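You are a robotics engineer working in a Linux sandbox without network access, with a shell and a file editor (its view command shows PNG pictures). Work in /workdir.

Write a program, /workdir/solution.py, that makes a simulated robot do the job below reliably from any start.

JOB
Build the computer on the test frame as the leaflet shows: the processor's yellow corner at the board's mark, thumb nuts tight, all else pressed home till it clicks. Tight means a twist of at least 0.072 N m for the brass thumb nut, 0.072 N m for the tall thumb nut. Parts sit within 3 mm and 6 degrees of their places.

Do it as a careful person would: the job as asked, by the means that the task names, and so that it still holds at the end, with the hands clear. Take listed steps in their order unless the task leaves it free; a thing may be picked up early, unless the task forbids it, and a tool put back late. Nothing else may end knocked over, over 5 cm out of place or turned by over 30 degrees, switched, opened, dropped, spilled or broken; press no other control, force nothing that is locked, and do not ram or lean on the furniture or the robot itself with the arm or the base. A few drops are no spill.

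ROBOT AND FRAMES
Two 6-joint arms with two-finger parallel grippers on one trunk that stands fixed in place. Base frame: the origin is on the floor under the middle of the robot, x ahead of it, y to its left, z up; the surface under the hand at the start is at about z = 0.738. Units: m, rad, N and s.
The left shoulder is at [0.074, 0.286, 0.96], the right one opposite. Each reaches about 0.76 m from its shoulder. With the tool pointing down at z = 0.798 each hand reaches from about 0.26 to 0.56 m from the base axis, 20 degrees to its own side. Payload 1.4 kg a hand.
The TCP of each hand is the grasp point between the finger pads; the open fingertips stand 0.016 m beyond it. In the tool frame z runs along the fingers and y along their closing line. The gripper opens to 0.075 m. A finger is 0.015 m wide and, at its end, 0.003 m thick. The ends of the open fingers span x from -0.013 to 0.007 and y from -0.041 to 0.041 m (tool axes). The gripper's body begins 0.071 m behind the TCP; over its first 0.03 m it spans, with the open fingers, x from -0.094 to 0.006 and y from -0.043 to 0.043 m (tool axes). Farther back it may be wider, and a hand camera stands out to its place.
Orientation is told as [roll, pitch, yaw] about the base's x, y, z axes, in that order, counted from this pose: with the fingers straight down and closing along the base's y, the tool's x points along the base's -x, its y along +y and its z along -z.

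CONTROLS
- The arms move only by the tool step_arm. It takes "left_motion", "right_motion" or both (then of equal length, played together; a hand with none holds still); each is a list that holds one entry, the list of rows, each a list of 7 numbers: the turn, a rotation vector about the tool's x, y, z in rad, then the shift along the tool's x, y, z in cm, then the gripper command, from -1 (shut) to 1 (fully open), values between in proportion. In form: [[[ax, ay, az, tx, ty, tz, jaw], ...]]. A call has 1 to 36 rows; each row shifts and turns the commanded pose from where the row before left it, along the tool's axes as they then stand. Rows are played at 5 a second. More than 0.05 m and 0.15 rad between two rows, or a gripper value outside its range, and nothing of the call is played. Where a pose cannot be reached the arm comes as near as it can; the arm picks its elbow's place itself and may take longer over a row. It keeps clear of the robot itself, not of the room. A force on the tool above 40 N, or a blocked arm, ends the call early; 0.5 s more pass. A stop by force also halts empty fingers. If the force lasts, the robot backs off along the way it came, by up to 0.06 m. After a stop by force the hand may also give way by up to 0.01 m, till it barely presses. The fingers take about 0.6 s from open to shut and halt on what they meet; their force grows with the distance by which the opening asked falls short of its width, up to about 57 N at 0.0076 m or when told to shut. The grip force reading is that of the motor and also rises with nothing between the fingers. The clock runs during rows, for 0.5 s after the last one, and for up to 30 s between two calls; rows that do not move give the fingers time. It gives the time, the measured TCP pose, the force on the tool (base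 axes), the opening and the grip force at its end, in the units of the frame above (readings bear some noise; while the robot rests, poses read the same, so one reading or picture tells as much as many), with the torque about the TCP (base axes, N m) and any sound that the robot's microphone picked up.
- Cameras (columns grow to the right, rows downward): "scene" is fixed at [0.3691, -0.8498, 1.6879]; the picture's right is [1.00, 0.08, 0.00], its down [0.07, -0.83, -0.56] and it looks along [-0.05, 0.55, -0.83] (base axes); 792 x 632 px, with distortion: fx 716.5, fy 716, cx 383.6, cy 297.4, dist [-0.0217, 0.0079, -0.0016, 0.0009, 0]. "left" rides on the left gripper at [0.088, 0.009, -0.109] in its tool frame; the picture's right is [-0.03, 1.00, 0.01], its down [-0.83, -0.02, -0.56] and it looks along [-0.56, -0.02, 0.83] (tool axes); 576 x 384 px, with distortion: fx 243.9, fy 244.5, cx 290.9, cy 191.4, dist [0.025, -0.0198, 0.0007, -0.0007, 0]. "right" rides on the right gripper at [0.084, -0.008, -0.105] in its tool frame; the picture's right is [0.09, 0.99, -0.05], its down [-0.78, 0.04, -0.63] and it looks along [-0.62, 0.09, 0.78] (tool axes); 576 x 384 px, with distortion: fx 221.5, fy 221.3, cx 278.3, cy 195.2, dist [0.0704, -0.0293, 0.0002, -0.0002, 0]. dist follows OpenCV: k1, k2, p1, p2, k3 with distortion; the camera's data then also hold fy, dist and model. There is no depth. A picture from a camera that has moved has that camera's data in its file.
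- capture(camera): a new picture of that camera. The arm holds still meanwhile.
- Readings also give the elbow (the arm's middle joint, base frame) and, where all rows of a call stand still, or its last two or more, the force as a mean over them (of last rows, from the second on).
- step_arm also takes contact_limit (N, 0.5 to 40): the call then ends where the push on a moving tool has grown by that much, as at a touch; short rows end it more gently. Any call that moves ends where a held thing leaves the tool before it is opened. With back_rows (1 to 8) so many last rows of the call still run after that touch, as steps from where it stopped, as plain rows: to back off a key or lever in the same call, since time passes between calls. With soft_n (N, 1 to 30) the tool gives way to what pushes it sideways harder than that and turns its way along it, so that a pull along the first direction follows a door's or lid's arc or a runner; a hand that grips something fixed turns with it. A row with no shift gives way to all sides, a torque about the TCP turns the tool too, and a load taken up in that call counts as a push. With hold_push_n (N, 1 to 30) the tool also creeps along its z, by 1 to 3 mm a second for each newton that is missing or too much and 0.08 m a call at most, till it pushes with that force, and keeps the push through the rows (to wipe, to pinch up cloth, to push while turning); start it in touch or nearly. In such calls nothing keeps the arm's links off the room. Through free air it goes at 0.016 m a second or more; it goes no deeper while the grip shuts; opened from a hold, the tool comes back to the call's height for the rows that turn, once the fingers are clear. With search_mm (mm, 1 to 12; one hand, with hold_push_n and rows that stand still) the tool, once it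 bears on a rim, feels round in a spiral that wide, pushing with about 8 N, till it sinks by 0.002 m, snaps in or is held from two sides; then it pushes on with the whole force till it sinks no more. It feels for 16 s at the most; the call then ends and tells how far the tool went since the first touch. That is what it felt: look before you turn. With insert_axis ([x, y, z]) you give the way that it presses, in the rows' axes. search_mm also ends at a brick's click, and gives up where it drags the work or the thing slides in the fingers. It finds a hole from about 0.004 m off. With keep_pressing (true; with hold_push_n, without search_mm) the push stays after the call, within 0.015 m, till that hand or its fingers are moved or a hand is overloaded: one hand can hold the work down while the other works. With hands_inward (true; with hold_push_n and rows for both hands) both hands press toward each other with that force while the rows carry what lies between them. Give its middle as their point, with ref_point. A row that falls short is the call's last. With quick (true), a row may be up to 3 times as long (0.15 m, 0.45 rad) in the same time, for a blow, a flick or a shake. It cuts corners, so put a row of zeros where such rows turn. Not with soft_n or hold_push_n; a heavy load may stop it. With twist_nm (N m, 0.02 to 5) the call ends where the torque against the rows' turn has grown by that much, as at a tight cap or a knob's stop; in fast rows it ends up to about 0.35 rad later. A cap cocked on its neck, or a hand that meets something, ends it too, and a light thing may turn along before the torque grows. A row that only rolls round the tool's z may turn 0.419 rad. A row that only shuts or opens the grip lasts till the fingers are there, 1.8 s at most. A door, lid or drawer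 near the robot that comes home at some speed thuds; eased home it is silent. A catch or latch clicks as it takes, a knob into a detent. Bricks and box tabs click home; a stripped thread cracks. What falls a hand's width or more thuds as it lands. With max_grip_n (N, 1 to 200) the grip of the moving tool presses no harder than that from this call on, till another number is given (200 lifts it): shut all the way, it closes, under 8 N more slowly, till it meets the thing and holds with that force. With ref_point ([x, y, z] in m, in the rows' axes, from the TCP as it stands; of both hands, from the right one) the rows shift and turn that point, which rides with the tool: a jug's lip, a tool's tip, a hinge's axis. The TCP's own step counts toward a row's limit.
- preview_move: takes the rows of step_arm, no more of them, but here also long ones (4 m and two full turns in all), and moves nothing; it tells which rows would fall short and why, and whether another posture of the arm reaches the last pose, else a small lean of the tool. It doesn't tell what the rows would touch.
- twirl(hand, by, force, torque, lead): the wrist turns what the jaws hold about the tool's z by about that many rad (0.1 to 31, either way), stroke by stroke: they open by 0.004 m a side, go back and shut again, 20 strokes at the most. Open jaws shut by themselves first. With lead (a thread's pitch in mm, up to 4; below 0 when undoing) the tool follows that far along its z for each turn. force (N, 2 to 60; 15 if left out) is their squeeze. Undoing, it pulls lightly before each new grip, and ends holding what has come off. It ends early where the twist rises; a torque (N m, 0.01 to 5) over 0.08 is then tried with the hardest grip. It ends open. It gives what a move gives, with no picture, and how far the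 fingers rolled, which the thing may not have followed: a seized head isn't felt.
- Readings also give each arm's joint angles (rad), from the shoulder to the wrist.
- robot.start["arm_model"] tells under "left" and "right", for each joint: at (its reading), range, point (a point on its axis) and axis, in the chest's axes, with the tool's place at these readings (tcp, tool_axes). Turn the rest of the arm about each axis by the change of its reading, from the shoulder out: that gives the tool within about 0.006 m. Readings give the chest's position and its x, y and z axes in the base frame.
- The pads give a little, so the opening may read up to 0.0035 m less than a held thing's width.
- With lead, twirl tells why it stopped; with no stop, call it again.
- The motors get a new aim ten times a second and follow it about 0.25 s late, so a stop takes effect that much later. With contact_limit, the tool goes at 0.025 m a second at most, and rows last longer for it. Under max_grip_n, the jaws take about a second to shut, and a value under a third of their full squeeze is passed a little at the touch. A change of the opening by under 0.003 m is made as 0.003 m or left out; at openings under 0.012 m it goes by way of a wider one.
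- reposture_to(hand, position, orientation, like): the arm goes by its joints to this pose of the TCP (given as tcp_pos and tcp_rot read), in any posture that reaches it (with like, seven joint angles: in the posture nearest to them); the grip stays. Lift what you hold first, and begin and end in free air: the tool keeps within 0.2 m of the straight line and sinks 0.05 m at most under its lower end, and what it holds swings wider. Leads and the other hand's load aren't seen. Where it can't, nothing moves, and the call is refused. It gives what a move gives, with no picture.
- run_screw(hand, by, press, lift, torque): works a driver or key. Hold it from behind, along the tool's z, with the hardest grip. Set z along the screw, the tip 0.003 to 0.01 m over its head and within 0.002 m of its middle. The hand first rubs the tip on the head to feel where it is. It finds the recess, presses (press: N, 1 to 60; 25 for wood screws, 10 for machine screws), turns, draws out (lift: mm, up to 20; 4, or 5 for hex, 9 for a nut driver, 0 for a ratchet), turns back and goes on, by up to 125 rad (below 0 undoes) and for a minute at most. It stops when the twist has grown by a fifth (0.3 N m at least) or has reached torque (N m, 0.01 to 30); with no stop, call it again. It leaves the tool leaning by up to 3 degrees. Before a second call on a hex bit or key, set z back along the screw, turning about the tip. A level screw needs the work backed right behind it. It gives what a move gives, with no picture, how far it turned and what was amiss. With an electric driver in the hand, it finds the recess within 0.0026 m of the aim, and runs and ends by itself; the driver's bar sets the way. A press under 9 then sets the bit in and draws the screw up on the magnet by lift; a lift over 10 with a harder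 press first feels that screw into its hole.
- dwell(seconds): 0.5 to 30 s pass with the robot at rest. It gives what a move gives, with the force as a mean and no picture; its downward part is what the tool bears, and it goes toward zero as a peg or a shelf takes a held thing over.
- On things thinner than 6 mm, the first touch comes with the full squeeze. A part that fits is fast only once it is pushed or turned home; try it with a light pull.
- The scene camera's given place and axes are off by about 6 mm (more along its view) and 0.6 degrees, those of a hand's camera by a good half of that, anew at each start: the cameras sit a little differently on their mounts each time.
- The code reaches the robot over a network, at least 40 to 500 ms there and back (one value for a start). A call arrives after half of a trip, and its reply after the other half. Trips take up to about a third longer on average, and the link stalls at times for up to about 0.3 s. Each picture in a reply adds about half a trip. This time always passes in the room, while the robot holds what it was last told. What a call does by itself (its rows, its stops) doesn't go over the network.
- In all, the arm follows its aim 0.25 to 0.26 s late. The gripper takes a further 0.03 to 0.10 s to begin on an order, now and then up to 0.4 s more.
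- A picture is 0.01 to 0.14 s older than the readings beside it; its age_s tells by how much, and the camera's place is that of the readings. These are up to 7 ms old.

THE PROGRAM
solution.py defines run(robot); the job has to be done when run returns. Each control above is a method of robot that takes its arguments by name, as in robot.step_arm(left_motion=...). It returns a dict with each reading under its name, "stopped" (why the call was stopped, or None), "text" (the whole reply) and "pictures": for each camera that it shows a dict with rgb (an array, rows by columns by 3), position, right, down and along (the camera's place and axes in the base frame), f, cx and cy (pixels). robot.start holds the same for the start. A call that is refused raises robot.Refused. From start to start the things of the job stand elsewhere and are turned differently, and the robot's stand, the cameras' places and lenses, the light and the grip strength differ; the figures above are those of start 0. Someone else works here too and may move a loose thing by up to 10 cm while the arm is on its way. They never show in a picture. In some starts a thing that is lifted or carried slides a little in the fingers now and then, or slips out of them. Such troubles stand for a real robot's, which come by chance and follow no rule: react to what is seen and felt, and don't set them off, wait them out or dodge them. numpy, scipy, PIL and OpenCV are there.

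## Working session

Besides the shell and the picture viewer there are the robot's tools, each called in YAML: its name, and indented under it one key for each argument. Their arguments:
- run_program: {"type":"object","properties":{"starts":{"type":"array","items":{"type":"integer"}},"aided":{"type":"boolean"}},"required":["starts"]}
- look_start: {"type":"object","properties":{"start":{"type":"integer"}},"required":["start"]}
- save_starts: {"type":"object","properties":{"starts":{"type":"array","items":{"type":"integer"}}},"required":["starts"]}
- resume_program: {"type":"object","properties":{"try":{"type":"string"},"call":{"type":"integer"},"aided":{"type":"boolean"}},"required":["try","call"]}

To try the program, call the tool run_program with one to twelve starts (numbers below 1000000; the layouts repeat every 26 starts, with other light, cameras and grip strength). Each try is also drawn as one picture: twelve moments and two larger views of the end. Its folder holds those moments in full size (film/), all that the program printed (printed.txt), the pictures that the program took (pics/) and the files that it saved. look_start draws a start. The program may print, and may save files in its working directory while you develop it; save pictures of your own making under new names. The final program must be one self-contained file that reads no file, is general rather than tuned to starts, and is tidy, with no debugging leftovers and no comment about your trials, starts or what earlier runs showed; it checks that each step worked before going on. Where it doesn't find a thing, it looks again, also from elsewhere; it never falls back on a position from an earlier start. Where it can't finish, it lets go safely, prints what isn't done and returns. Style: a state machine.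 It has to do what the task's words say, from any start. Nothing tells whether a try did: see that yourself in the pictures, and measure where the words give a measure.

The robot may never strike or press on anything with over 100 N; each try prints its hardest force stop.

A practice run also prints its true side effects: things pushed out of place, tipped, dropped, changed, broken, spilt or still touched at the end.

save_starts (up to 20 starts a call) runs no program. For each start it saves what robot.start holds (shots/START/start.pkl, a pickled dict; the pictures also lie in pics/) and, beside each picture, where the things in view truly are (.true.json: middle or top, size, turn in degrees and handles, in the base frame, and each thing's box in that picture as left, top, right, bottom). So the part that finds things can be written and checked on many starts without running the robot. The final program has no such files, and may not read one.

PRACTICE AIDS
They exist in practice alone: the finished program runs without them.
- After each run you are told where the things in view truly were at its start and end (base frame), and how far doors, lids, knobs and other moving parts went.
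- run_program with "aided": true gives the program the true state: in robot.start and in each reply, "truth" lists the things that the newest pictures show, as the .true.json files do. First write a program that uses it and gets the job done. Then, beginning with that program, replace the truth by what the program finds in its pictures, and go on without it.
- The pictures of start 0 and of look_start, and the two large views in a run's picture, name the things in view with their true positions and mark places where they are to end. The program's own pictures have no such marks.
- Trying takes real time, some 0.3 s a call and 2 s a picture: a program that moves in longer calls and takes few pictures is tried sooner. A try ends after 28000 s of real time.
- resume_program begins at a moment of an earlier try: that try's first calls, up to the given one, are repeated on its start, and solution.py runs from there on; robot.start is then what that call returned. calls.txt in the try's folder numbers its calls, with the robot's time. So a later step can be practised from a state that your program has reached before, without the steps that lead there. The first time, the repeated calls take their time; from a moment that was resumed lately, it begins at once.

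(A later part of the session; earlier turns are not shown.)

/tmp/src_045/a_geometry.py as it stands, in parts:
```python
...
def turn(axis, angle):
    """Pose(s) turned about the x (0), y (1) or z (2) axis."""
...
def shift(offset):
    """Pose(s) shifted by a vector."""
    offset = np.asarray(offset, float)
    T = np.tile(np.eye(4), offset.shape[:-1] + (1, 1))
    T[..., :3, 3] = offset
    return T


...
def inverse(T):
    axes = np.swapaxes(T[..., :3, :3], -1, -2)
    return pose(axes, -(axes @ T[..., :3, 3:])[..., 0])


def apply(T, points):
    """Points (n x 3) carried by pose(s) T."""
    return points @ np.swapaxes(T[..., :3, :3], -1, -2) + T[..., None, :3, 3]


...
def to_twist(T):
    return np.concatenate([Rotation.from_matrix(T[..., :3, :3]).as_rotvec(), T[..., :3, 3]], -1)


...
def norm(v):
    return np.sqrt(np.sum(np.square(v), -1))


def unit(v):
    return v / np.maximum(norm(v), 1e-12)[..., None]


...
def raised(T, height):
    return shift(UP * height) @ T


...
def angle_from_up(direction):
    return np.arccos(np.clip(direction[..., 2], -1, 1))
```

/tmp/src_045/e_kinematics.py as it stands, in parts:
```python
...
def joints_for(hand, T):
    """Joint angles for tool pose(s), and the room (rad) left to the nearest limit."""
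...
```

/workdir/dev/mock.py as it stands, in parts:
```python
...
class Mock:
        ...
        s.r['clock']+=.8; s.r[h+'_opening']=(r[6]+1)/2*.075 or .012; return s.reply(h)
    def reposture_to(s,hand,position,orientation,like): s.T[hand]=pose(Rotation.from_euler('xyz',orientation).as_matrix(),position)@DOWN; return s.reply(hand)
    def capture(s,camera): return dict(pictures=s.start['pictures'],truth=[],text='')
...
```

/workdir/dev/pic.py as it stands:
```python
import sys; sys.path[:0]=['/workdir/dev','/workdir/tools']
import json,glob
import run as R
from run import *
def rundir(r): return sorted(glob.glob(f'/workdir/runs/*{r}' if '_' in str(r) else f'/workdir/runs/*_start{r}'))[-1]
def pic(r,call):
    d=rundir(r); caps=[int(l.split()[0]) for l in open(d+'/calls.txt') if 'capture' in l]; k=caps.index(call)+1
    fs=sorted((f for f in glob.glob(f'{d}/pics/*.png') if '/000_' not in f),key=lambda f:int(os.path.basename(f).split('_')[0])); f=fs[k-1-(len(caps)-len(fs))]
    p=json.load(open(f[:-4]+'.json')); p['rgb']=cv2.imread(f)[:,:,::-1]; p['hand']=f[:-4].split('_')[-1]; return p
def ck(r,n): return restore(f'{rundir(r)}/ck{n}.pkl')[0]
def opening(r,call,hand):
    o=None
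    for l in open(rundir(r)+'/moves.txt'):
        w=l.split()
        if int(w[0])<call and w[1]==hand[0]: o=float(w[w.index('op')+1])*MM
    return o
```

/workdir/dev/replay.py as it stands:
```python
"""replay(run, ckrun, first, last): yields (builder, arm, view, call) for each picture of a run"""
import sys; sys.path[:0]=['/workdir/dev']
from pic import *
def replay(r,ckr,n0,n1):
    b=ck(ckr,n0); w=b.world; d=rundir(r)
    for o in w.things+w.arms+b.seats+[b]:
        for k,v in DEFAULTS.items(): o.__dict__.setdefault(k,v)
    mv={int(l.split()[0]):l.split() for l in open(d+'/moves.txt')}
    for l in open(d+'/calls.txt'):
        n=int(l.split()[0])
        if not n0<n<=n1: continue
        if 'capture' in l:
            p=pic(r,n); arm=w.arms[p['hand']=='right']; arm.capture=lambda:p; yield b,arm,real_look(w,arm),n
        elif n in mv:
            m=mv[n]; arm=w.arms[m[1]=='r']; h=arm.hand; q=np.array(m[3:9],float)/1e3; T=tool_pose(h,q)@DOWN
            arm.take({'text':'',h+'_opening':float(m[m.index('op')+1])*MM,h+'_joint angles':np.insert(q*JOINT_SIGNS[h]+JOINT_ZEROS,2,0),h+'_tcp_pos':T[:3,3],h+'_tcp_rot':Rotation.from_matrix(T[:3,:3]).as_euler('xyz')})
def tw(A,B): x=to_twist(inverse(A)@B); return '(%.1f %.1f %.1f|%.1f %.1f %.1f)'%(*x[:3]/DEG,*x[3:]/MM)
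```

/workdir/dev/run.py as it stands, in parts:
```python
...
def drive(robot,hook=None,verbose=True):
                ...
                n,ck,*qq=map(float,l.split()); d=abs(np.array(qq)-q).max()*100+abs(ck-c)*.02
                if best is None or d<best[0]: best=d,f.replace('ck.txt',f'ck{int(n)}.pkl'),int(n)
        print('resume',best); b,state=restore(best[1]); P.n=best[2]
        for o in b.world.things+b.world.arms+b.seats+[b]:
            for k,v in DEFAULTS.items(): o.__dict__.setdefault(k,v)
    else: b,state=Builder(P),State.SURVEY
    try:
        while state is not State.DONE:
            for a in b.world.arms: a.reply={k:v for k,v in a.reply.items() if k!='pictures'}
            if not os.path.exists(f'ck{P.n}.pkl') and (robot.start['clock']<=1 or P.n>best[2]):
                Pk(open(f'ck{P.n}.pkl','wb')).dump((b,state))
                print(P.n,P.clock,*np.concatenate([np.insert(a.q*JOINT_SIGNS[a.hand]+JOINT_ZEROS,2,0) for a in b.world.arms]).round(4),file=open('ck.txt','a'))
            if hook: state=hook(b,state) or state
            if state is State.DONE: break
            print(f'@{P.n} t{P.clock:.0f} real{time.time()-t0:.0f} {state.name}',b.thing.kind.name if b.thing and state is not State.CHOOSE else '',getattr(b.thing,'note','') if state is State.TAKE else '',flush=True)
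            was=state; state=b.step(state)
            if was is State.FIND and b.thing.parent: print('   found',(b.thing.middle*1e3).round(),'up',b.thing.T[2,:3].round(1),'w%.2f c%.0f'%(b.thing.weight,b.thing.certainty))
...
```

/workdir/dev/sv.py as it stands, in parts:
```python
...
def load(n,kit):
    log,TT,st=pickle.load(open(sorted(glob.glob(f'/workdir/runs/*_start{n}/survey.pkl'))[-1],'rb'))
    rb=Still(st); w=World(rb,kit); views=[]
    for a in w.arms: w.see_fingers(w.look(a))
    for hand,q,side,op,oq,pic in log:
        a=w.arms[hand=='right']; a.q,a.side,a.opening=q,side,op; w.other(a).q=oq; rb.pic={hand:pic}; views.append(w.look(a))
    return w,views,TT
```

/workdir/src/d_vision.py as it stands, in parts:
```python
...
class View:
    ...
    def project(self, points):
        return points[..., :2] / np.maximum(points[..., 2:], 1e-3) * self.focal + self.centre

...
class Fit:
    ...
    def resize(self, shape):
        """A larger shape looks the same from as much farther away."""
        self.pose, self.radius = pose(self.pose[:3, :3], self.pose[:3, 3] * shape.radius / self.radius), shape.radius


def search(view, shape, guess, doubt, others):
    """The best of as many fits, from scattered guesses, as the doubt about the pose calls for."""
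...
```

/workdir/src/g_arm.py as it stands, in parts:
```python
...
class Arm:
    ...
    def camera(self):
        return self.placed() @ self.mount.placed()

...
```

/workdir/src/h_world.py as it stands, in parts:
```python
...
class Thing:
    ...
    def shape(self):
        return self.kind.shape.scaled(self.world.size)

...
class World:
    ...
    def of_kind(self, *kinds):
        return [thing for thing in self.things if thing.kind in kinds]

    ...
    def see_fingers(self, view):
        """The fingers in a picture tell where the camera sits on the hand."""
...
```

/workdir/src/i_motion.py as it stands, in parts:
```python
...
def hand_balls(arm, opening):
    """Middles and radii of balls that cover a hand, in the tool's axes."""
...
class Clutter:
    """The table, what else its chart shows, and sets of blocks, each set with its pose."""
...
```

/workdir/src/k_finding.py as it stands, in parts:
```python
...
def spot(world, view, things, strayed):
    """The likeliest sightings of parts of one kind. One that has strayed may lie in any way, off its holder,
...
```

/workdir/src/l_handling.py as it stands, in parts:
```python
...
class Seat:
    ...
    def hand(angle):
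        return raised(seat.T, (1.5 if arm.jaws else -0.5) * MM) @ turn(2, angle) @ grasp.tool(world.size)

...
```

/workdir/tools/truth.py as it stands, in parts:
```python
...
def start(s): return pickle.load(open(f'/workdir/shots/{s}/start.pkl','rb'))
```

```bash
cd /workdir && cat > /tmp/a.py <<'E'
import sys; sys.path[:0]=['/workdir/dev']
from replay import *
views=[]
for b,arm,v,n in replay('051_start265','051_start265',2,71):
    v.n=n; views.append(v)
w=b.world
for v in views[:28]: w.see_fingers(v)
st=w.of_kind(STORAGE)
for v in views:
    ss=[s for s in spot(w,v,st,False)]
    print(v.n,v.arm.hand[0],[( (s.place*1e3).round().astype(int).tolist(),'q%.2f c%.2f l%.0f'%(s.fit.quality,s.colour,s.fit.length)) for s in ss if norm(s.place[:2]-(.106,-.472))<.06 or s.score>.1], v.project(apply(inverse(v.arm.camera().T),np.array([[.106,-.472,.74]]))).round())
E
python /tmp/a.py 2>&1 | grep " r "; sed -n 1,63p src/e_kinematics.py
```

```text
37 r [([98, -470, 747], 'q0.67 c0.57 l96')] [[283.  81.]]
39 r [([97, -470, 747], 'q0.72 c0.60 l89')] [[221.  65.]]
41 r [] [[-208. -488.]]
43 r [([87, -469, 747], 'q0.26 c0.00 l32')] [[209. 180.]]
45 r [] [[103. -39.]]
47 r [] [[ -25. -311.]]
49 r [] [[ -9034. -73344.]]
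51 r [] [[619.  36.]]
53 r [] [[488. -14.]]
55 r [] [[ -34. -762.]]
57 r [] [[ 94. 240.]]
59 r [] [[ 92. 216.]]
61 r [] [[-57372. -72853.]]
63 r [] [[ -3464. -96367.]]
65 r [] [[-1007. -3435.]]
67 r [] [[ -339. -1871.]]
69 r [([106, -473, 747], 'q0.56 c0.39 l97')] [[460.  80.]]
71 r [] [[  869. -3255.]]


# ---------------------------------------------------------------------------------------------
# Arm kinematics
# ---------------------------------------------------------------------------------------------

SHOULDER = {"left": np.array([0.06, 0.3, 0.96]), "right": np.array([0.06, -0.3, 0.96])}
LINKS = [(0, 0, 0), (0.02, 0, 0), (0, 0, 0.264), (0.245, 0, 0.06), (0, 0, -0.074), (0, 0, 0)]
AXES = [2, 1, 1, 1, 0, 2]
DOWN = turn(1, np.pi)
WRIST_TO_TOOL = shift((-0.044, 0, -0.1663)) @ DOWN
LOWEST = np.array([-2.58, -1.536, -1.536, -3.107, -1.536, -2.059])
HIGHEST = np.array([2.58, 2.059, 1.483, -0.035, 1.536, 2.059])
STIFFNESS = np.array([80.0, 80.0, 80.0, 10.0, 10.0, 10.0])
LINK_MASSES = [(1, 1.47, (0, 0, 0.13)), (2, 0.98, (0.12, 0, 0.055)), (3, 0.47, (0, 0, -0.05)),
               (4, 0.4, (0, 0, 0)), (5, 0.75, (0, 0, -0.07))]


def link_poses(hand, q):
    """Poses of the six links and of the tool."""
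    poses = [shift(SHOULDER[hand])]
    for k in range(6):
        poses.append(poses[-1] @ shift(LINKS[k]) @ turn(AXES[k], q[..., k]))
    return poses[1:] + [poses[-1] @ WRIST_TO_TOOL]


def tool_pose(hand, q):
    return link_poses(hand, q)[-1]


def joints_for(hand, T):
    """Joint angles for tool pose(s), and the room (rad) left to the nearest limit."""
    wrist = T @ inverse(WRIST_TO_TOOL)
    x, y, z = np.moveaxis(wrist[..., :3, 3] - SHOULDER[hand], -1, 0)
    swing = np.arctan2(y, x)
    M = turn(2, -swing) @ wrist
    pitch = np.arctan2(M[..., 0, 2], M[..., 2, 2])
    out, up = np.hypot(x, y) - 0.02 + 0.074 * np.sin(pitch), z + 0.074 * np.cos(pitch)
    upper, fore = 0.264, np.hypot(0.245, 0.06)
    cosine = (out ** 2 + up ** 2 - upper ** 2 - fore ** 2) / (2 * upper * fore)
    bend = np.arccos(np.clip(cosine, -1, 1))
    lift = np.arctan2(out, up) - np.arctan2(fore * np.sin(bend), upper + fore * np.cos(bend))
    elbow = bend - np.arctan2(0.245, 0.06)
    q = np.stack([swing, lift, elbow, pitch - lift - elbow, np.arcsin(np.clip(-M[..., 1, 2], -1, 1)),
                  np.arctan2(M[..., 1, 0], M[..., 1, 1])], -1)
    return q, np.minimum(np.minimum(q - LOWEST, HIGHEST - q).min(-1), 0.65 * (0.989 - cosine))


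def jacobian(hand, q):
    """Twist of the tool, in its own axes, for a turn of each joint."""
    poses = link_poses(hand, q)
    return np.stack([adjoint(inverse(poses[6]) @ poses[k])[:, AXES[k]] for k in range(6)], 1)


def gravity_torques(hand, q):
    poses = link_poses(hand, q)
    torques = np.zeros(6)
    for link, mass, middle in LINK_MASSES:
        place = poses[link][:3] @ (*middle, 1)
        for k in range(1, link + 1):
            lever, axis = place - poses[k][:3, 3], poses[k][:3, AXES[k]]
            torques[k] += 9.81 * mass * (lever[0] * axis[1] - lever[1] * axis[0])
    return torques
```

```bash
cd /workdir && ls runs/051_start265/ runs/051_start265/film | head -40; python - <<'E'
import cv2,glob,numpy as np
import sys; sys.path[:0]=['/workdir/dev']
from pic import *
a=cv2.imread(glob.glob('/workdir/shots/5/pics/*scene.png')[0]) if glob.glob('/workdir/shots/5/pics/*scene.png') else None
print(None if a is None else a.shape)
ims=[pic('051_start265',n)['rgb'][:,:,::-1] for n in (43,57)]
r=np.vstack(ims); r=cv2.resize(r,(474,632))
cv2.imwrite('v/a.png',np.hstack([a,r]))
E
```

```text
runs/051_start265/:
calls.txt
ck.txt
ck103.pkl
ck107.pkl
ck111.pkl
ck115.pkl
ck2.pkl
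ck71.pkl
ck87.pkl
ck98.pkl
ck99.pkl
film
film.png
moves.txt
o073.jpg
o075.jpg
o078.jpg
o085.jpg
o087.jpg
o089.jpg
o091.jpg
o095.jpg
o099.jpg
o107.jpg
o115.jpg
pics
printed.txt
solution.py
truth.txt

runs/051_start265/film:
00_0s.png
01_19s.png
02_39s.png
03_54s.png
04_65s.png
05_78s.png
06_99s.png
07_111s.png
(632, 792, 3)
```

View /workdir/v/a.png

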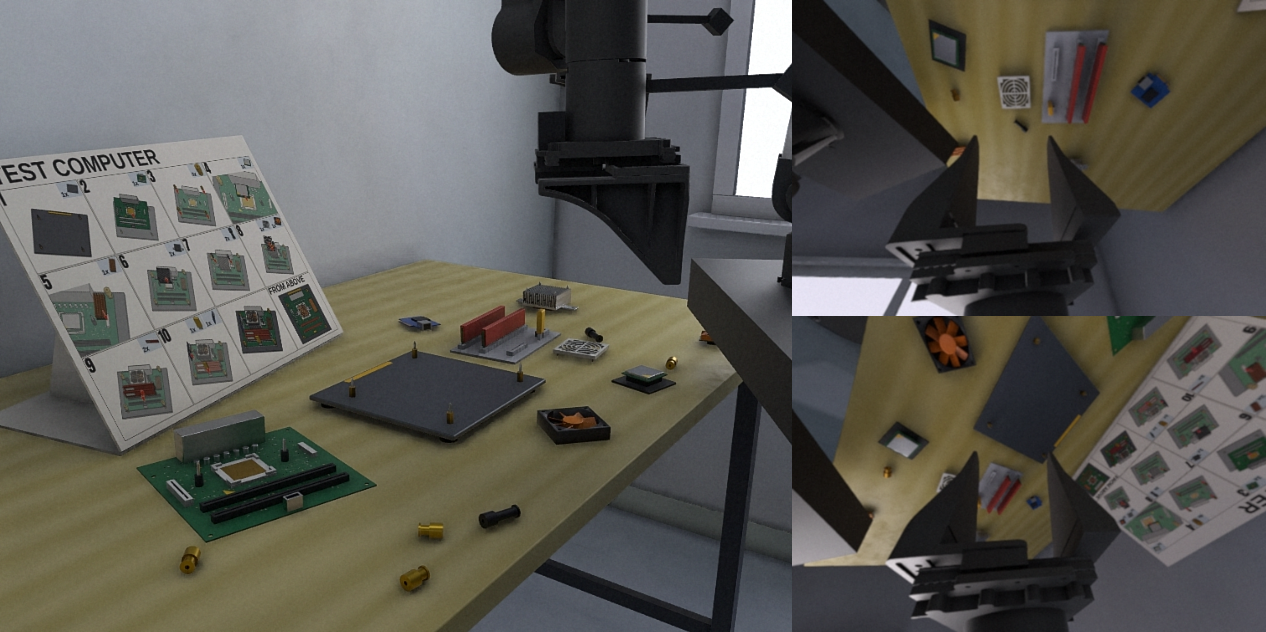

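```bash
cd /workdir && cat > /tmp/a.py <<'E'
import sys; sys.path[:0]=['/workdir/dev']
from pic import *
ims=[]
def proj(p,X):
    X=np.array(X,float)-p['position']; R=np.array([p['right'],p['down'],p['along']])
    K=np.array([[p['f'],0,p['cx']],[0,p.get('fy',p['f']),p['cy']],[0,0,1]])
    return cv2.projectPoints(X@R.T,np.zeros(3),np.zeros(3),K,np.array(p['dist'],float))[0][:,0],(X@R.T)[:,2]
for n in range(26):
    p=pickle.load(open(f'shots/{n}/start.pkl','rb'))['pictures']['scene']
    im=np.ascontiguousarray(p['rgb'][:,:,::-1]); im=(255*(im/255.)**.6).astype(np.uint8)
    for y in (-.438,.438):
        px,z=proj(p,[(.173,y,zz) for zz in (.876,.856,.836,.816,.796)])
        if (z>0).all() and (px>40).all() and (px[:,0]<im.shape[1]-40).all() and (px[:,1]<im.shape[0]-40).all():
            c=px[2]; h=0.08*p['f']/z[2]; M=np.array([[130/h,0,130-c[0]*130/h],[0,130/h,130-c[1]*130/h]])
            o=cv2.warpAffine(im,M,(260,260),flags=cv2.INTER_CUBIC)
            for q in px: cv2.circle(o,tuple(np.int32(M@np.r_[q,1])),2,(0,0,255),-1)
            cv2.putText(o,f'{n} {y}',(3,14),0,.5,(0,255,255)); ims.append(o)
print(len(ims)); ims=ims[:10]; ims+=[ims[0]*0]*(-len(ims)%5)
cv2.imwrite('v/a.png',np.vstack([np.hstack(ims[k:k+5]) for k in range(0,len(ims),5)]))
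E
python /tmp/a.py
```

```text
36
```

View /workdir/v/a.png

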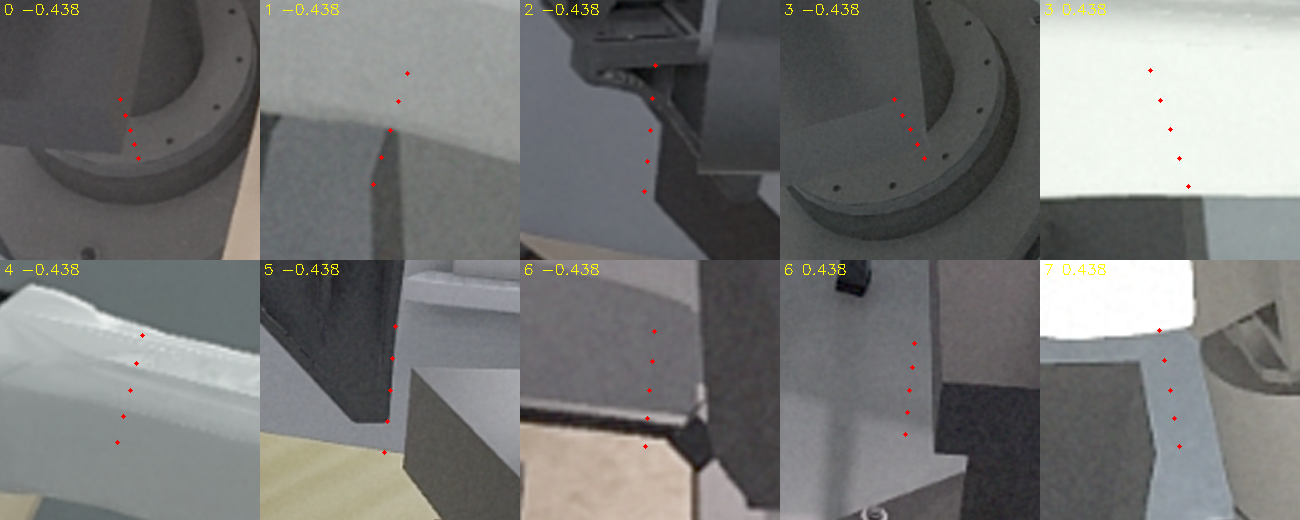

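```bash
cd /workdir && cat > /tmp/b.py <<'E'
exec(open('/tmp/a.py').read().split('for n in range')[0])
from scipy.optimize import least_squares
obs=[(5,-1,1,(151,108)),(5,-1,0,(143,208)),(7,-1,1,(100,103)),(7,-1,0,(117,195)),(6,1,1,(161,122)),(6,1,0,(154,192)),(2,-1,0,(135,200))]
P={n:pickle.load(open(f'shots/{n}/start.pkl','rb'))['pictures']['scene'] for n in range(26)}
def res(v):
    r=[]
    for n,s,top,q in obs:
        p=P[n]; px,z=proj(p,[(.173,s*.438,.836)]); h=.08*p['f']/z[0]; u=px[0]+(np.array(q)-130)*h/130
        a,zz=proj(p,[(v[0],s*v[1],v[2+top])]); r+=list((a[0]-u)*zz[0]/p['f'])
    return r
s=least_squares(res,[.17,.43,.8,.86]); print(s.x.round(4),np.round(s.fun,3)); v=s.x
for n in range(8,26):
    p=P[n]; im=np.ascontiguousarray(p['rgb'][:,:,::-1]); im=(255*(im/255.)**.6).astype(np.uint8)
    for y in (-v[1],v[1]):
        px,z=proj(p,[(v[0],y,zz) for zz in (v[2],v[2:].mean(),v[3])])
        if (z>0).all() and (px>40).all() and (px[:,0]<im.shape[1]-40).all() and (px[:,1]<im.shape[0]-40).all():
            c=px[1]; h=0.08*p['f']/z[1]; M=np.array([[80/h,0,80-c[0]*80/h],[0,80/h,80-c[1]*80/h]])
            o=cv2.warpAffine(im,M,(160,160),flags=cv2.INTER_CUBIC)
            for q in px[::2]: cv2.circle(o,tuple(np.int32(M@np.r_[q,1])),1,(0,0,255),-1)
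            cv2.putText(o,f'{n}',(3,14),0,.5,(0,255,255)); ims.append(o)
ims=ims[:24]; ims+=[ims[0]*0]*(-len(ims)%8)
cv2.imwrite('v/a.png',np.vstack([np.hstack(ims[k:k+8]) for k in range(0,len(ims),8)]))
E
python /tmp/b.py
```

```text
[0.1582 0.4435 0.7838 0.8538] [ 0.003 -0.005  0.001  0.001 -0.003  0.016  0.004 -0.013 -0.002 -0.002 -0.004  0.003  0.003  0.001]
```

View /workdir/v/a.png

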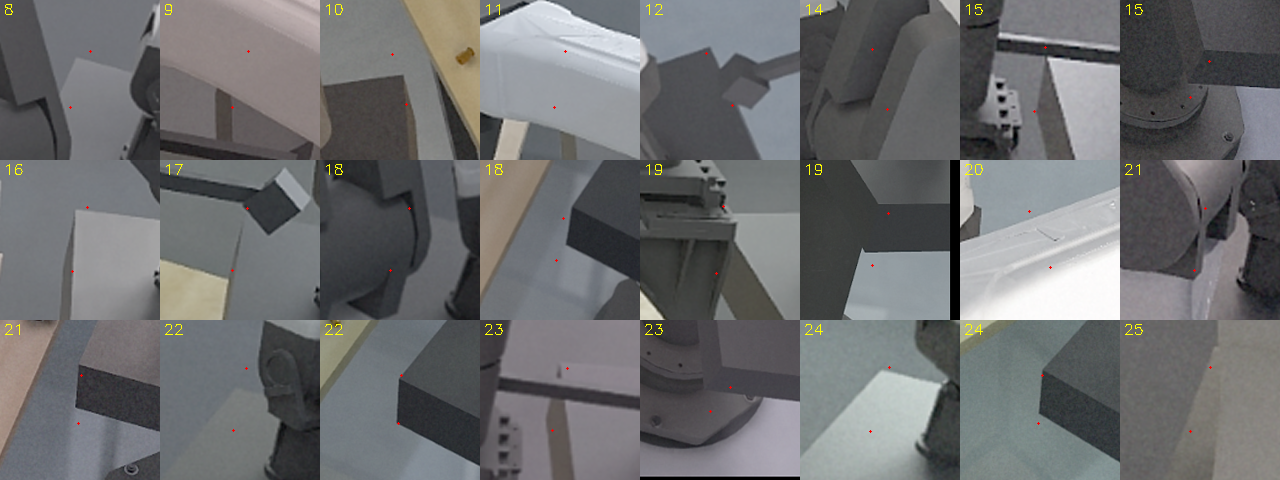

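```bash
cd /workdir && cat src/g_arm.py | sed -n 1,175p
```

```text
# ---------------------------------------------------------------------------------------------
# One arm: where it truly is, and how to move it against its friction
# ---------------------------------------------------------------------------------------------

FULL_OPENING = 0.075
ROW_SHIFT, ROW_TURN, ROWS_PER_CALL = 0.045, 0.135, 36
JOINT_SIGNS = {"left": np.array([-1, 1, 1, 1, 1, 1]), "right": np.array([1, 1, 1, 1, -1, -1])}
JOINT_ZEROS = np.array([0, 0, 1, 1, 1, 0]) * np.pi / 2
BIAS_LIMITS = np.array([4, 16, 18, 20, 15, 8]) * 1e-3
LONGEST_LEAD = 0.45  # rad by which a command may lead a joint before the robot takes it for blocked
POSE_NOISE = (1.3, 0.16)  # of the tool's turn (rad) and place (m), for each radian of noise in the joint angles
GREY_PATCH = np.array([(6, y, z) for y in range(-30, 31, 2) for z in range(-85, -74, 2)]) * MM


class Setback(Exception):
    """A step did not work out and has to be tried again."""


def camera_pose(picture):
    u, _, v = np.linalg.svd(np.c_[picture["right"], picture["down"], picture["along"]])
    return pose(u @ v, picture["position"])


class Arm:
    """q holds the angles that the motors read. All poses passed in or out are true ones."""

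    UNFORESEEN = np.array([1.6, 0.7, 0.8, 1.1, 1.0, 0.8]) * 1e-3

    def __init__(self, robot, hand, belief, trunk):
        self.robot, self.hand, self.trunk = robot, hand, trunk
        self.base = UnknownPose(belief, inverse(trunk.T) @ shift(SHOULDER[hand]), spread((0.3, 0.3, 0.05), 2))
        self.mount = UnknownPose(belief, np.eye(4), spread(0.4, 4.0))
        self.offsets = Unknown(belief, np.zeros(6), [0.015, 0.015, 0.015, 0.035, 0.035, 0.035])
        self.sag = Unknown(belief, np.array([0, 0.8, 0.8, 5, 3, 0]) * 1e-3, np.array([0, 0.4, 0.5, 2, 3, 0]) * 1e-3)
        self.lash = Unknown(belief, np.array([2.8, 1.2, 0.1, 0.3, 0.8, 0.8]) * 1e-3, 0.5e-3)
        self.unforeseen = Unknown(belief, np.zeros(6), self.UNFORESEEN)
        self.side, self.bias, self.effort, self.band_gain = np.zeros(6), np.zeros(6), np.zeros(6), np.ones(6)
        self.q, self.heard, self.jaws, self.squeeze = None, "", FULL_OPENING, 200
        self.weight, self.load_middle, self.calls, self.synced, self.balked = 0.0, np.zeros(3), 0, 0, []
        self.take(robot.start)
        self.command, self.stopped = self.read_pose(), False
        picture = self.capture()
        self.mount.T = inverse(self.command) @ camera_pose(picture)
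        view = View(picture, 1, None)
        grey = view.rgb[view.cells(view.project(apply(inverse(self.mount.T), GREY_PATCH)))].mean(0)
        self.tint = (grey / grey.mean()) ** 0.9
        self.wood = View(picture, self.tint, None).wood

    def read_pose(self):
        axes = Rotation.from_euler("xyz", self.reply[self.hand + "_tcp_rot"]).as_matrix()
        return pose(axes, self.reply[self.hand + "_tcp_pos"]) @ DOWN

    def take(self, reply):
        """Note a reply. Its coarse joint angles are refined by its tool pose."""
        self.reply, self.opening = reply, reply[self.hand + "_opening"]
        self.heard += reply["text"]
        q = (np.delete(reply[self.hand + "_joint angles"], 2) - JOINT_ZEROS) * JOINT_SIGNS[self.hand]
        J, miss = jacobian(self.hand, q), to_twist(inverse(tool_pose(self.hand, q)) @ self.read_pose())
        q = q + J.T @ np.linalg.solve(J @ J.T + np.diag(np.repeat(POSE_NOISE, 3) ** 2), miss)
        if self.q is not None:
            moved = q - self.q
            self.side = np.clip(self.side + moved / 0.004, -1, 1)
            self.fade(np.exp(-abs(moved) / np.array([0.02, 0.15, 0.15, 0.15, 0.15, 0.15]) - 0.05))
        self.q = q

    def fade(self, kept):
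        """Keep only these shares of the errors that belong to one posture."""
        self.unforeseen.value *= kept
        self.unforeseen.derive(kept[:, None] * self.unforeseen.J)
        self.unforeseen.loosen(np.diag((1 - kept ** 2) * self.UNFORESEEN ** 2))

    def capture(self):
        reply = self.robot.capture(camera=self.hand)
        self.heard += reply["text"]
        return reply["pictures"][self.hand]

    def errors(self, q, side):
        """True angles less read ones."""
        load = gravity_torques(self.hand, q) - self.effort
        return self.offsets.value + self.sag.value * load - self.lash.value * side + self.unforeseen.value

    def footing(self):
        return self.trunk.placed() @ self.base.placed() @ shift(-SHOULDER[self.hand])

    def placed(self):
        true = self.q + self.errors(self.q, self.side)
        J = (self.offsets.J + (gravity_torques(self.hand, self.q) - self.effort)[:, None] * self.sag.J
             - self.side[:, None] * self.lash.J + self.unforeseen.J)
        return self.footing() @ Placed(tool_pose(self.hand, true), jacobian(self.hand, true) @ J)

    @property
    def T(self):
        return self.pose_at(self.q + self.errors(self.q, self.side))

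    def camera(self):
        return self.placed() @ self.mount.placed()

    def pose_at(self, angles):
        return self.footing().T @ tool_pose(self.hand, angles)

    def angles(self, T):
        return joints_for(self.hand, inverse(self.footing().T) @ T)[0]

    def room(self, T):
        """The room (rad) that is left to the arm's limits at pose(s) T."""
        q, room = joints_for(self.hand, inverse(self.footing().T) @ T)
        q = q - self.offsets.value
        return np.minimum(room, np.minimum(q - LOWEST, HIGHEST - q).min(-1))

    def nearest(self, T):
        """Pose(s) as close to T as the arm's limits allow."""
        return self.pose_at(np.clip(self.angles(T), LOWEST + self.offsets.value + 0.02, HIGHEST + self.offsets.value - 0.02))

    def unswung(self, T, point):
        """T tipped a little about a point, so that the first joint, which has much play, need not move."""
        def tipped(angle):
            return shift(point) @ from_twist(np.r_[angle * outward, 0, 0, 0]) @ shift(-point) @ T

        outward, swing = unit((point - SHOULDER[self.hand]) * (1, 1, 0)), self.angles(T)[0]
        angle = 0.01 * (self.angles(self.T)[0] - swing) / (self.angles(tipped(0.01))[0] - swing)
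        return tipped(angle) if abs(angle) < 0.025 else T

    def nodded(self, T, heights):
        """T raised by the second joint alone, which leaves the others at rest."""
        reach = norm((T[:3, 3] - SHOULDER[self.hand])[:2])
        return self.pose_at(self.angles(T) - np.outer(heights, np.eye(6)[1]) / reach)

    def band(self, q):
        """How far the command has to lead a joint to keep it sliding."""
        load = abs(gravity_torques(self.hand, q) - self.effort)
        return self.band_gain * (np.array([3.8, 2, 1, 6.5, 7, 6.5]) + np.array([0, 1.1, 1, 1, 1, 0]) * load) * 1e-3

    def efforts(self, T, force=0 * UP, lever=0 * UP):
        """Joint torques with which the tool at T bears its load, and pushes with a force at the end of a lever."""
        moment = np.cross(lever, force) + np.cross(T[:3, :3] @ self.load_middle, self.weight * UP)
        return jacobian(self.hand, self.angles(T)).T @ (np.array([moment, force + self.weight * UP]) @ T[:3, :3]).ravel()

    def strength(self, T, point):
        """How hard the tool at T can push down at a point."""
        lead, q = (self.efforts(T, -UP, point - T[:3, 3]) - self.efforts(T)) / STIFFNESS, self.angles(T) - self.offsets.value
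        room = np.clip(np.where(lead > 0, HIGHEST - q, q - LOWEST) - 0.02, 0, LONGEST_LEAD)
        return (room / np.maximum(abs(lead), 1e-6)).min()

    def lead(self):
        return joints_for(self.hand, self.command)[0] - self.q

    def send(self, commands, quick=False):
        """Play rows that take the commanded pose through these joint angles."""
        aims, last = [], joints_for(self.hand, self.command)[0]
        for q in np.clip(commands, LOWEST + 0.005, HIGHEST - 0.005):
            for count in itertools.count(1):
                poses = tool_pose(self.hand, np.linspace(last, q, count + 1))
                steps = to_twist(inverse(poses[:-1]) @ poses[1:])
                if norm(steps[:, :3]).max() < ROW_TURN * (3 if quick else 1) and norm(steps[:, 3:]).max() < ROW_SHIFT:
                    break
            aims += list(poses[1:])
            last = q
        for first in range(0, len(aims), ROWS_PER_CALL):
            rows = []
            for aim in aims[first:first + ROWS_PER_CALL]:
                step = to_twist(inverse(self.command) @ aim)
                step = np.r_[step[:3].round(3), step[3:].round(4)]
                self.command = self.command @ from_twist(step)
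                rows.append([*step[:3].tolist(), *(step[3:] * 100).tolist(), 2 * self.jaws / FULL_OPENING - 1])
            self.calls += 1
            self.take(self.robot.step_arm(**{self.hand + "_motion": [rows]}, max_grip_n=self.squeeze, quick=quick))
            if self.reply["stopped"] or "out of reach" in self.reply["text"]:
                why = self.reply["stopped"] or "out of reach"
                self.command, self.effort, self.stopped = tool_pose(self.hand, self.q), np.zeros(6), True
                raise Setback(f"the {self.hand} arm was stopped: {why}")

    def resync(self):
        """Make sure of the commanded pose after the robot has moved it by itself."""
```

```bash
cd /workdir && cat > solution.py <<'E'
import sys; sys.path[:0]=['/workdir/dev']
from run import *
import re
def run(robot):
    w=World(robot,KIT); arm=w.arms[1]; rng=np.random.default_rng(1)
    slab=Clutter(-np.inf,[(np.eye(4),np.array([[(-0.1,-0.44,0.79),(0.155,0.44,0.85)]]))]); balls=hand_balls(arm,0.03); out=[]
    while len(out)<120:
        side=rng.random()<.35
        p=np.array([rng.uniform(.05,.15),-.62,rng.uniform(.74,.80)]) if side else np.array([.34,rng.uniform(-.44,-.12),rng.uniform(.74,.80)]); d=np.array([0,1,0] if side else [-1,0,0])
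        T=shift(p)@turn(2,np.arctan2(-d[1],-d[0]))@turn(1,rng.uniform(0,.7))@turn(2,rng.uniform(-2,2))@DOWN
        Ts=shift(np.outer(np.arange(0,.25,.002),d))@T; g=slab.gap(Ts,balls,.2); k=np.argmax(g<.045)
        if k==0: continue
        Ts=Ts[k:k+30]; g=g[k:k+30]
        if len(Ts)<30 or joints_for('right',Ts)[1].min()<.05: continue
        way=[raised(shift(-.05*d)@Ts[0],.15),shift(-.05*d)@Ts[0],*Ts]; last=arm.command; rows=[]
        for A in way:
            s=to_twist(inverse(last)@A); rows.append([*s[:3].tolist(),*(s[3:]*100).tolist(),-0.2]); last=A
        r=robot.preview_move(right_motion=[rows])
        if len(out)<3: print(r['text'][:700])
        out.append((side,Ts,g,r['text']))
    pickle.dump((out,balls),open('probe.pkl','wb'))
    print('\n'*2500)
E
```

```text
(no output)
```

run_program:
  starts: [265]
  aided: true

```text
start 265: the program ran to its end; ended at 20 s after 122 calls; force stops 0; side effects: none; picture: runs/052_start265/film.png
truly, at the start (base frame, m): test frame middle [0.476, -0.232, 0.749], turned -119.0 degrees; mainboard middle [0.616, -0.018, 0.747], turned -137.0 degrees; processor middle [0.231, -0.306, 0.745], turned -134.0 degrees; heat sink middle [0.333, -0.639, 0.749], turned 153.0 degrees; brass thumb nut middle [0.19, -0.366, 0.738], turned 71.0 degrees; brass thumb nut middle [0.448, 0.066, 0.738], turned 2.0 degrees; brass thumb nut middle [0.452, 0.132, 0.738], turned -129.0 degrees; brass thumb nut middle [0.619, 0.129, 0.738], turned 99.0 degrees; storage module middle [0.106, -0.472, 0.739], turned 75.0 degrees; tall thumb nut middle [0.274, -0.477, 0.738], turned 110.0 degrees; tall thumb nut middle [0.394, 0.037, 0.738], turned -141.0 degrees; cooling fan middle [0.324, -0.155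, 0.739], turned 18.0 degrees; fan guard middle [0.296, -0.411, 0.737], turned 156.0 degrees; memory module middle [0.397, -0.446, 0.751], turned 65.0 degrees; memory module middle [0.425, -0.459, 0.751], turned 65.0 degrees; network card middle [0.523, -0.517, 0.736], turned -57.0 degrees
truly, at the end (base frame, m): test frame middle [0.476, -0.232, 0.749], turned -119.0 degrees; mainboard middle [0.616, -0.018, 0.747], turned -137.0 degrees; processor middle [0.231, -0.306, 0.745], turned -134.0 degrees; heat sink middle [0.333, -0.639, 0.749], turned 153.0 degrees; brass thumb nut middle [0.19, -0.366, 0.738], turned 71.0 degrees; brass thumb nut middle [0.448, 0.066, 0.738], turned 2.0 degrees; brass thumb nut middle [0.452, 0.132, 0.738], turned -129.0 degrees; brass thumb nut middle [0.619, 0.129, 0.738], turned 99.0 degrees; storage module middle [0.106, -0.472, 0.739], turned 75.0 degrees; tall thumb nut middle [0.274, -0.477, 0.738], turned 110.0 degrees; tall thumb nut middle [0.394, 0.037, 0.738], turned -141.0 degrees; cooling fan middle [0.324, -0.155, 0.739], turned 18.0 degrees; fan guard middle [0.296, -0.411, 0.737], turned 156.0 degrees; memory module middle [0.397, -0.446, 0.751], turned 65.0 degrees; memory module middle [0.425, -0.459, 0.751], turned 65.0 degrees; network card middle [0.523, -0.517, 0.736], turned -57.0 degrees
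```

```bash
cd /workdir && head -c 1500 runs/052_start265/printed.txt | grep -v '^$'; python - <<'E'
import pickle,re,collections
out,balls=pickle.load(open('/workdir/runs/052_start265/probe.pkl','rb'))
print(collections.Counter(re.sub(r'[-\d.]+','N',o[3])[:160] for o in out).most_common(6))
E
```

```text
right hand would fall short: row 2, 17, 18, 19, 20, 21, 22, 23, 24, 25, 26, 27, 28, 29, 30, 31, 32 (row 2: the arm would meet the other arm; short by 0.022 m and 0.0 rad; no clear posture reaches the last pose from here)
right hand would fall short: row 16, 17, 18, 19, 20, 21, 22, 23, 24, 25, 26, 27, 28, 29, 30, 31, 32 (row 16: the arm would meet the robot's body; short by 0.003 m and 0.0 rad; no clear posture reaches the last pose from here)
right hand would fall short: row 23, 24, 25, 26, 27, 28, 29, 30, 31, 32 (row 23: the arm would meet the robot's body; short by 0.004 m and 0.0 rad; no clear posture reaches the last pose from here)
[('every row is in reach', 21), ('right hand would fall short: row N, N, N, N, N, N, N, N, N, N, N, N, N, N, N, N, N, N, N, N, N, N, N, N, N, N, N, N, N, N, N, N (row N: the arm would meet the o', 14), ("right hand would fall short: row N, N, N, N, N, N, N, N, N, N, N, N, N, N, N, N, N, N, N, N (row N: the arm would meet the robot's body; short by N m and N rad;", 10), ("right hand would fall short: row N, N, N, N, N, N, N, N, N, N, N, N, N, N, N, N, N, N, N (row N: the arm would meet the robot's body; short by N m and N rad; no", 10), ("right hand would fall short: row N, N, N, N, N, N, N, N, N, N, N, N (row N: the arm would meet the robot's body; short by N m and N rad; no clear posture reache", 8), ("right hand would fall short: row N, N, N, N, N, N, N, N, N, N, N, N, N, N, N, N, N (row N: the arm would meet the robot's body; short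 by N m and N rad; no clear", 5)]
```

```bash
cd /workdir && python - <<'E'
import sys; sys.path[:0]=['/workdir/dev']
from run import *
import re
out,balls=pickle.load(open('/workdir/runs/052_start265/probe.pkl','rb'))
D=[]
for side,Ts,g,t in out:
    m=re.search(r"\(row (\d+): the arm would meet the robot's body; short by ([\d.]+)",t)
    if m and int(m[1])>3:
        k=int(m[1])-3; d=unit(Ts[1,:3,3]-Ts[0,:3,3]); T=shift(-float(m[2])*d)@Ts[k]; D.append((side,T))
    elif 'every' in t: print('free',int(side),round(g[-1]*1e3),end='; ')
    elif m: print('early',int(side),m[1],m[2],end='; ')
print()
def gaps(v): return Clutter(-np.inf,[(np.eye(4),np.array([[(-0.1,-v[1],v[2]),(v[0],v[1],v[3])]]))]).gap(np.array([T for s,T in D]),balls,.2)
sd=np.array([s for s,T in D])
for v in [(.155,.44,.79,.85),(.173,.438,.77,.876)]:
    g=gaps(v)*1e3; print(v,np.sort(g[~sd]).round(),np.sort(g[sd]).round())
g=gaps((.155,.44,.79,.85))*1e3
for (s,T),gg in sorted(zip(D,g),key=lambda x:x[1])[::3]:
    c=Clutter(-np.inf,[(np.eye(4),np.array([[(-0.1,-.44,.79),(.155,.44,.85)]]))]); k=np.argmin([c.gap(T,b[None],.2) for b in balls])
    print(int(s),round(gg),(balls[k]*1e3).round(),(T[:3,3]*1e3).round(),round(angle_from_up(-T[:3,2])/DEG),round(joints_for('right',T)[0][5]/DEG))
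E
```

```text
free 1 11; free 1 1; free 0 7; free 1 5; free 0 14; free 0 1; free 1 1; free 0 26; free 1 11; free 1 9; free 0 14; free 1 7; free 0 2; free 0 9; free 0 1; free 0 11; free 0 13; free 1 12; free 1 18; free 1 13; free 1 12; 
(0.155, 0.44, 0.79, 0.85) [-3.  7.  9. 15. 16. 18. 19. 20. 23. 23. 24. 24. 24. 24. 25. 25. 25. 25. 26. 26. 26. 26. 26. 26. 26. 27. 27. 27. 27. 27. 27. 28. 28. 28. 28. 29. 29. 29. 29. 30. 31. 31.] [ 1.  5.  9. 10. 10. 10. 10. 11. 11. 12. 12. 12. 13.]
(0.173, 0.438, 0.77, 0.876) [-26. -18. -13. -11.  -6.  -5.  -5.  -3.  -2.  -1.  -1.  -0.   0.   1.   2.   5.   6.   6.   7.   7.   7.   7.   7.   7.   8.   8.   8.   8.   8.   8.   8.   8.   9.
   9.   9.   9.  10.  10.  10.  11.  11.  12.] [-14.  -3.   1.   2.   5.   6.   7.   8.  12.  12.  13.  14.  15.]
0 -3 [  89.   -4. -114.   20.] [ 247. -279.  742.] 4 0
0 7 [ 5. 16. 11.  2.] [ 173. -249.  795.] 28 -11
1 10 [  89.   -4. -114.   20.] [  86. -463.  746.] 24 -53
1 10 [ -8. -32. -60.  15.] [ 143. -492.  777.] 5 -99
1 12 [ -8. -32. -60.  15.] [ 102. -471.  773.] 20 -68
1 13 [ -8. -32. -60.  15.] [ 141. -483.  771.] 12 -84
0 18 [  5. -17.  -1.   2.] [ 186. -325.  778.] 15 -15
0 23 [-84. -32. -60.  15.] [ 212. -238.  762.] 31 -113
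0 24 [  2. -23. -26.   6.] [ 184. -198.  751.] 33 -59
0 25 [-58. -32. -60.  15.] [ 229. -386.  777.] 2 -56
0 25 [  4.  20. -16.   4.] [ 195. -249.  770.] 17 23
0 26 [-84.  32. -60.  15.] [ 245. -267.  757.] 6 86
0 26 [  89.   -4. -114.   20.] [ 223. -352.  748.] 2 -47
0 27 [ -8. -32. -60.  15.] [ 223. -328.  785.] 3 -55
0 27 [ -8.  32. -60.  15.] [ 201. -406.  778.] 15 70
0 28 [ -8.  32. -60.  15.] [ 220. -277.  785.] 6 54
0 29 [  2. -23. -26.   6.] [ 194. -188.  751.] 32 -85
0 29 [ -8. -32. -60.  15.] [ 206. -346.  786.] 21 -59
0 31 [  4. -20. -16.   4.] [ 196. -311.  758.] 34 -75
```

```bash
cd /workdir && python - <<'E'
import sys; sys.path[:0]=['/workdir/dev']
from run import *
import re
from scipy.optimize import least_squares
out,balls=pickle.load(open('/workdir/runs/052_start265/probe.pkl','rb'))
D=[];F=[]
for side,Ts,g,t in out:
    m=re.search(r"\(row (\d+): the arm would meet the robot's body; short by ([\d.]+)",t)
    if m and int(m[1])>3:
        k=int(m[1])-3; d=unit(Ts[1,:3,3]-Ts[0,:3,3]); D.append(shift(-float(m[2])*d)@Ts[k])
    elif 'every' in t: F.append(Ts[-1])
D=np.array(D);F=np.array(F)
def gaps(v,T,b): return Clutter(-np.inf,[(np.eye(4),np.array([[(-0.1,-v[1],v[2]),(v[0],v[1],v[3])]]))]).gap(T,b,.2)
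for b in (balls,balls[:-3]):
  for m in (0,.005,.01,.015):
    s=least_squares(lambda v:np.r_[gaps(v,D,b)-m,np.minimum(gaps(v,F,b)-m,0)]*1e3,[.17,.44,.78,.86],loss='soft_l1',diff_step=1e-3)
    print(len(b),m,s.x.round(3),round(s.cost),np.percentile(s.fun[:len(D)],[0,5,25,75,95,100]).round())
E
```

```text
106 0 [0.182 0.451 0.799 0.846] 110 [-9. -6. -1.  1.  6.  7.]
106 0.005 [0.177 0.446 0.798 0.845] 115 [-12.  -7.  -1.   1.   5.   7.]
106 0.01 [0.172 0.441 0.801 0.841] 120 [-12.  -7.  -1.   1.   5.   7.]
106 0.015 [0.167 0.437 0.803 0.836] 127 [-13.  -7.  -1.   2.   6.   7.]
103 0 [0.182 0.451 0.793 0.853] 155 [-12.  -6.  -1.   1.   5.  59.]
103 0.005 [0.177 0.446 0.803 0.851] 158 [-10.  -6.  -1.   1.   6.  59.]
103 0.01 [0.172 0.441 0.801 0.849] 156 [-12.  -6.  -1.   1.   6.  59.]
103 0.015 [0.167 0.436 0.803 0.847] 157 [-12.  -6.  -1.   1.   6.  59.]
```

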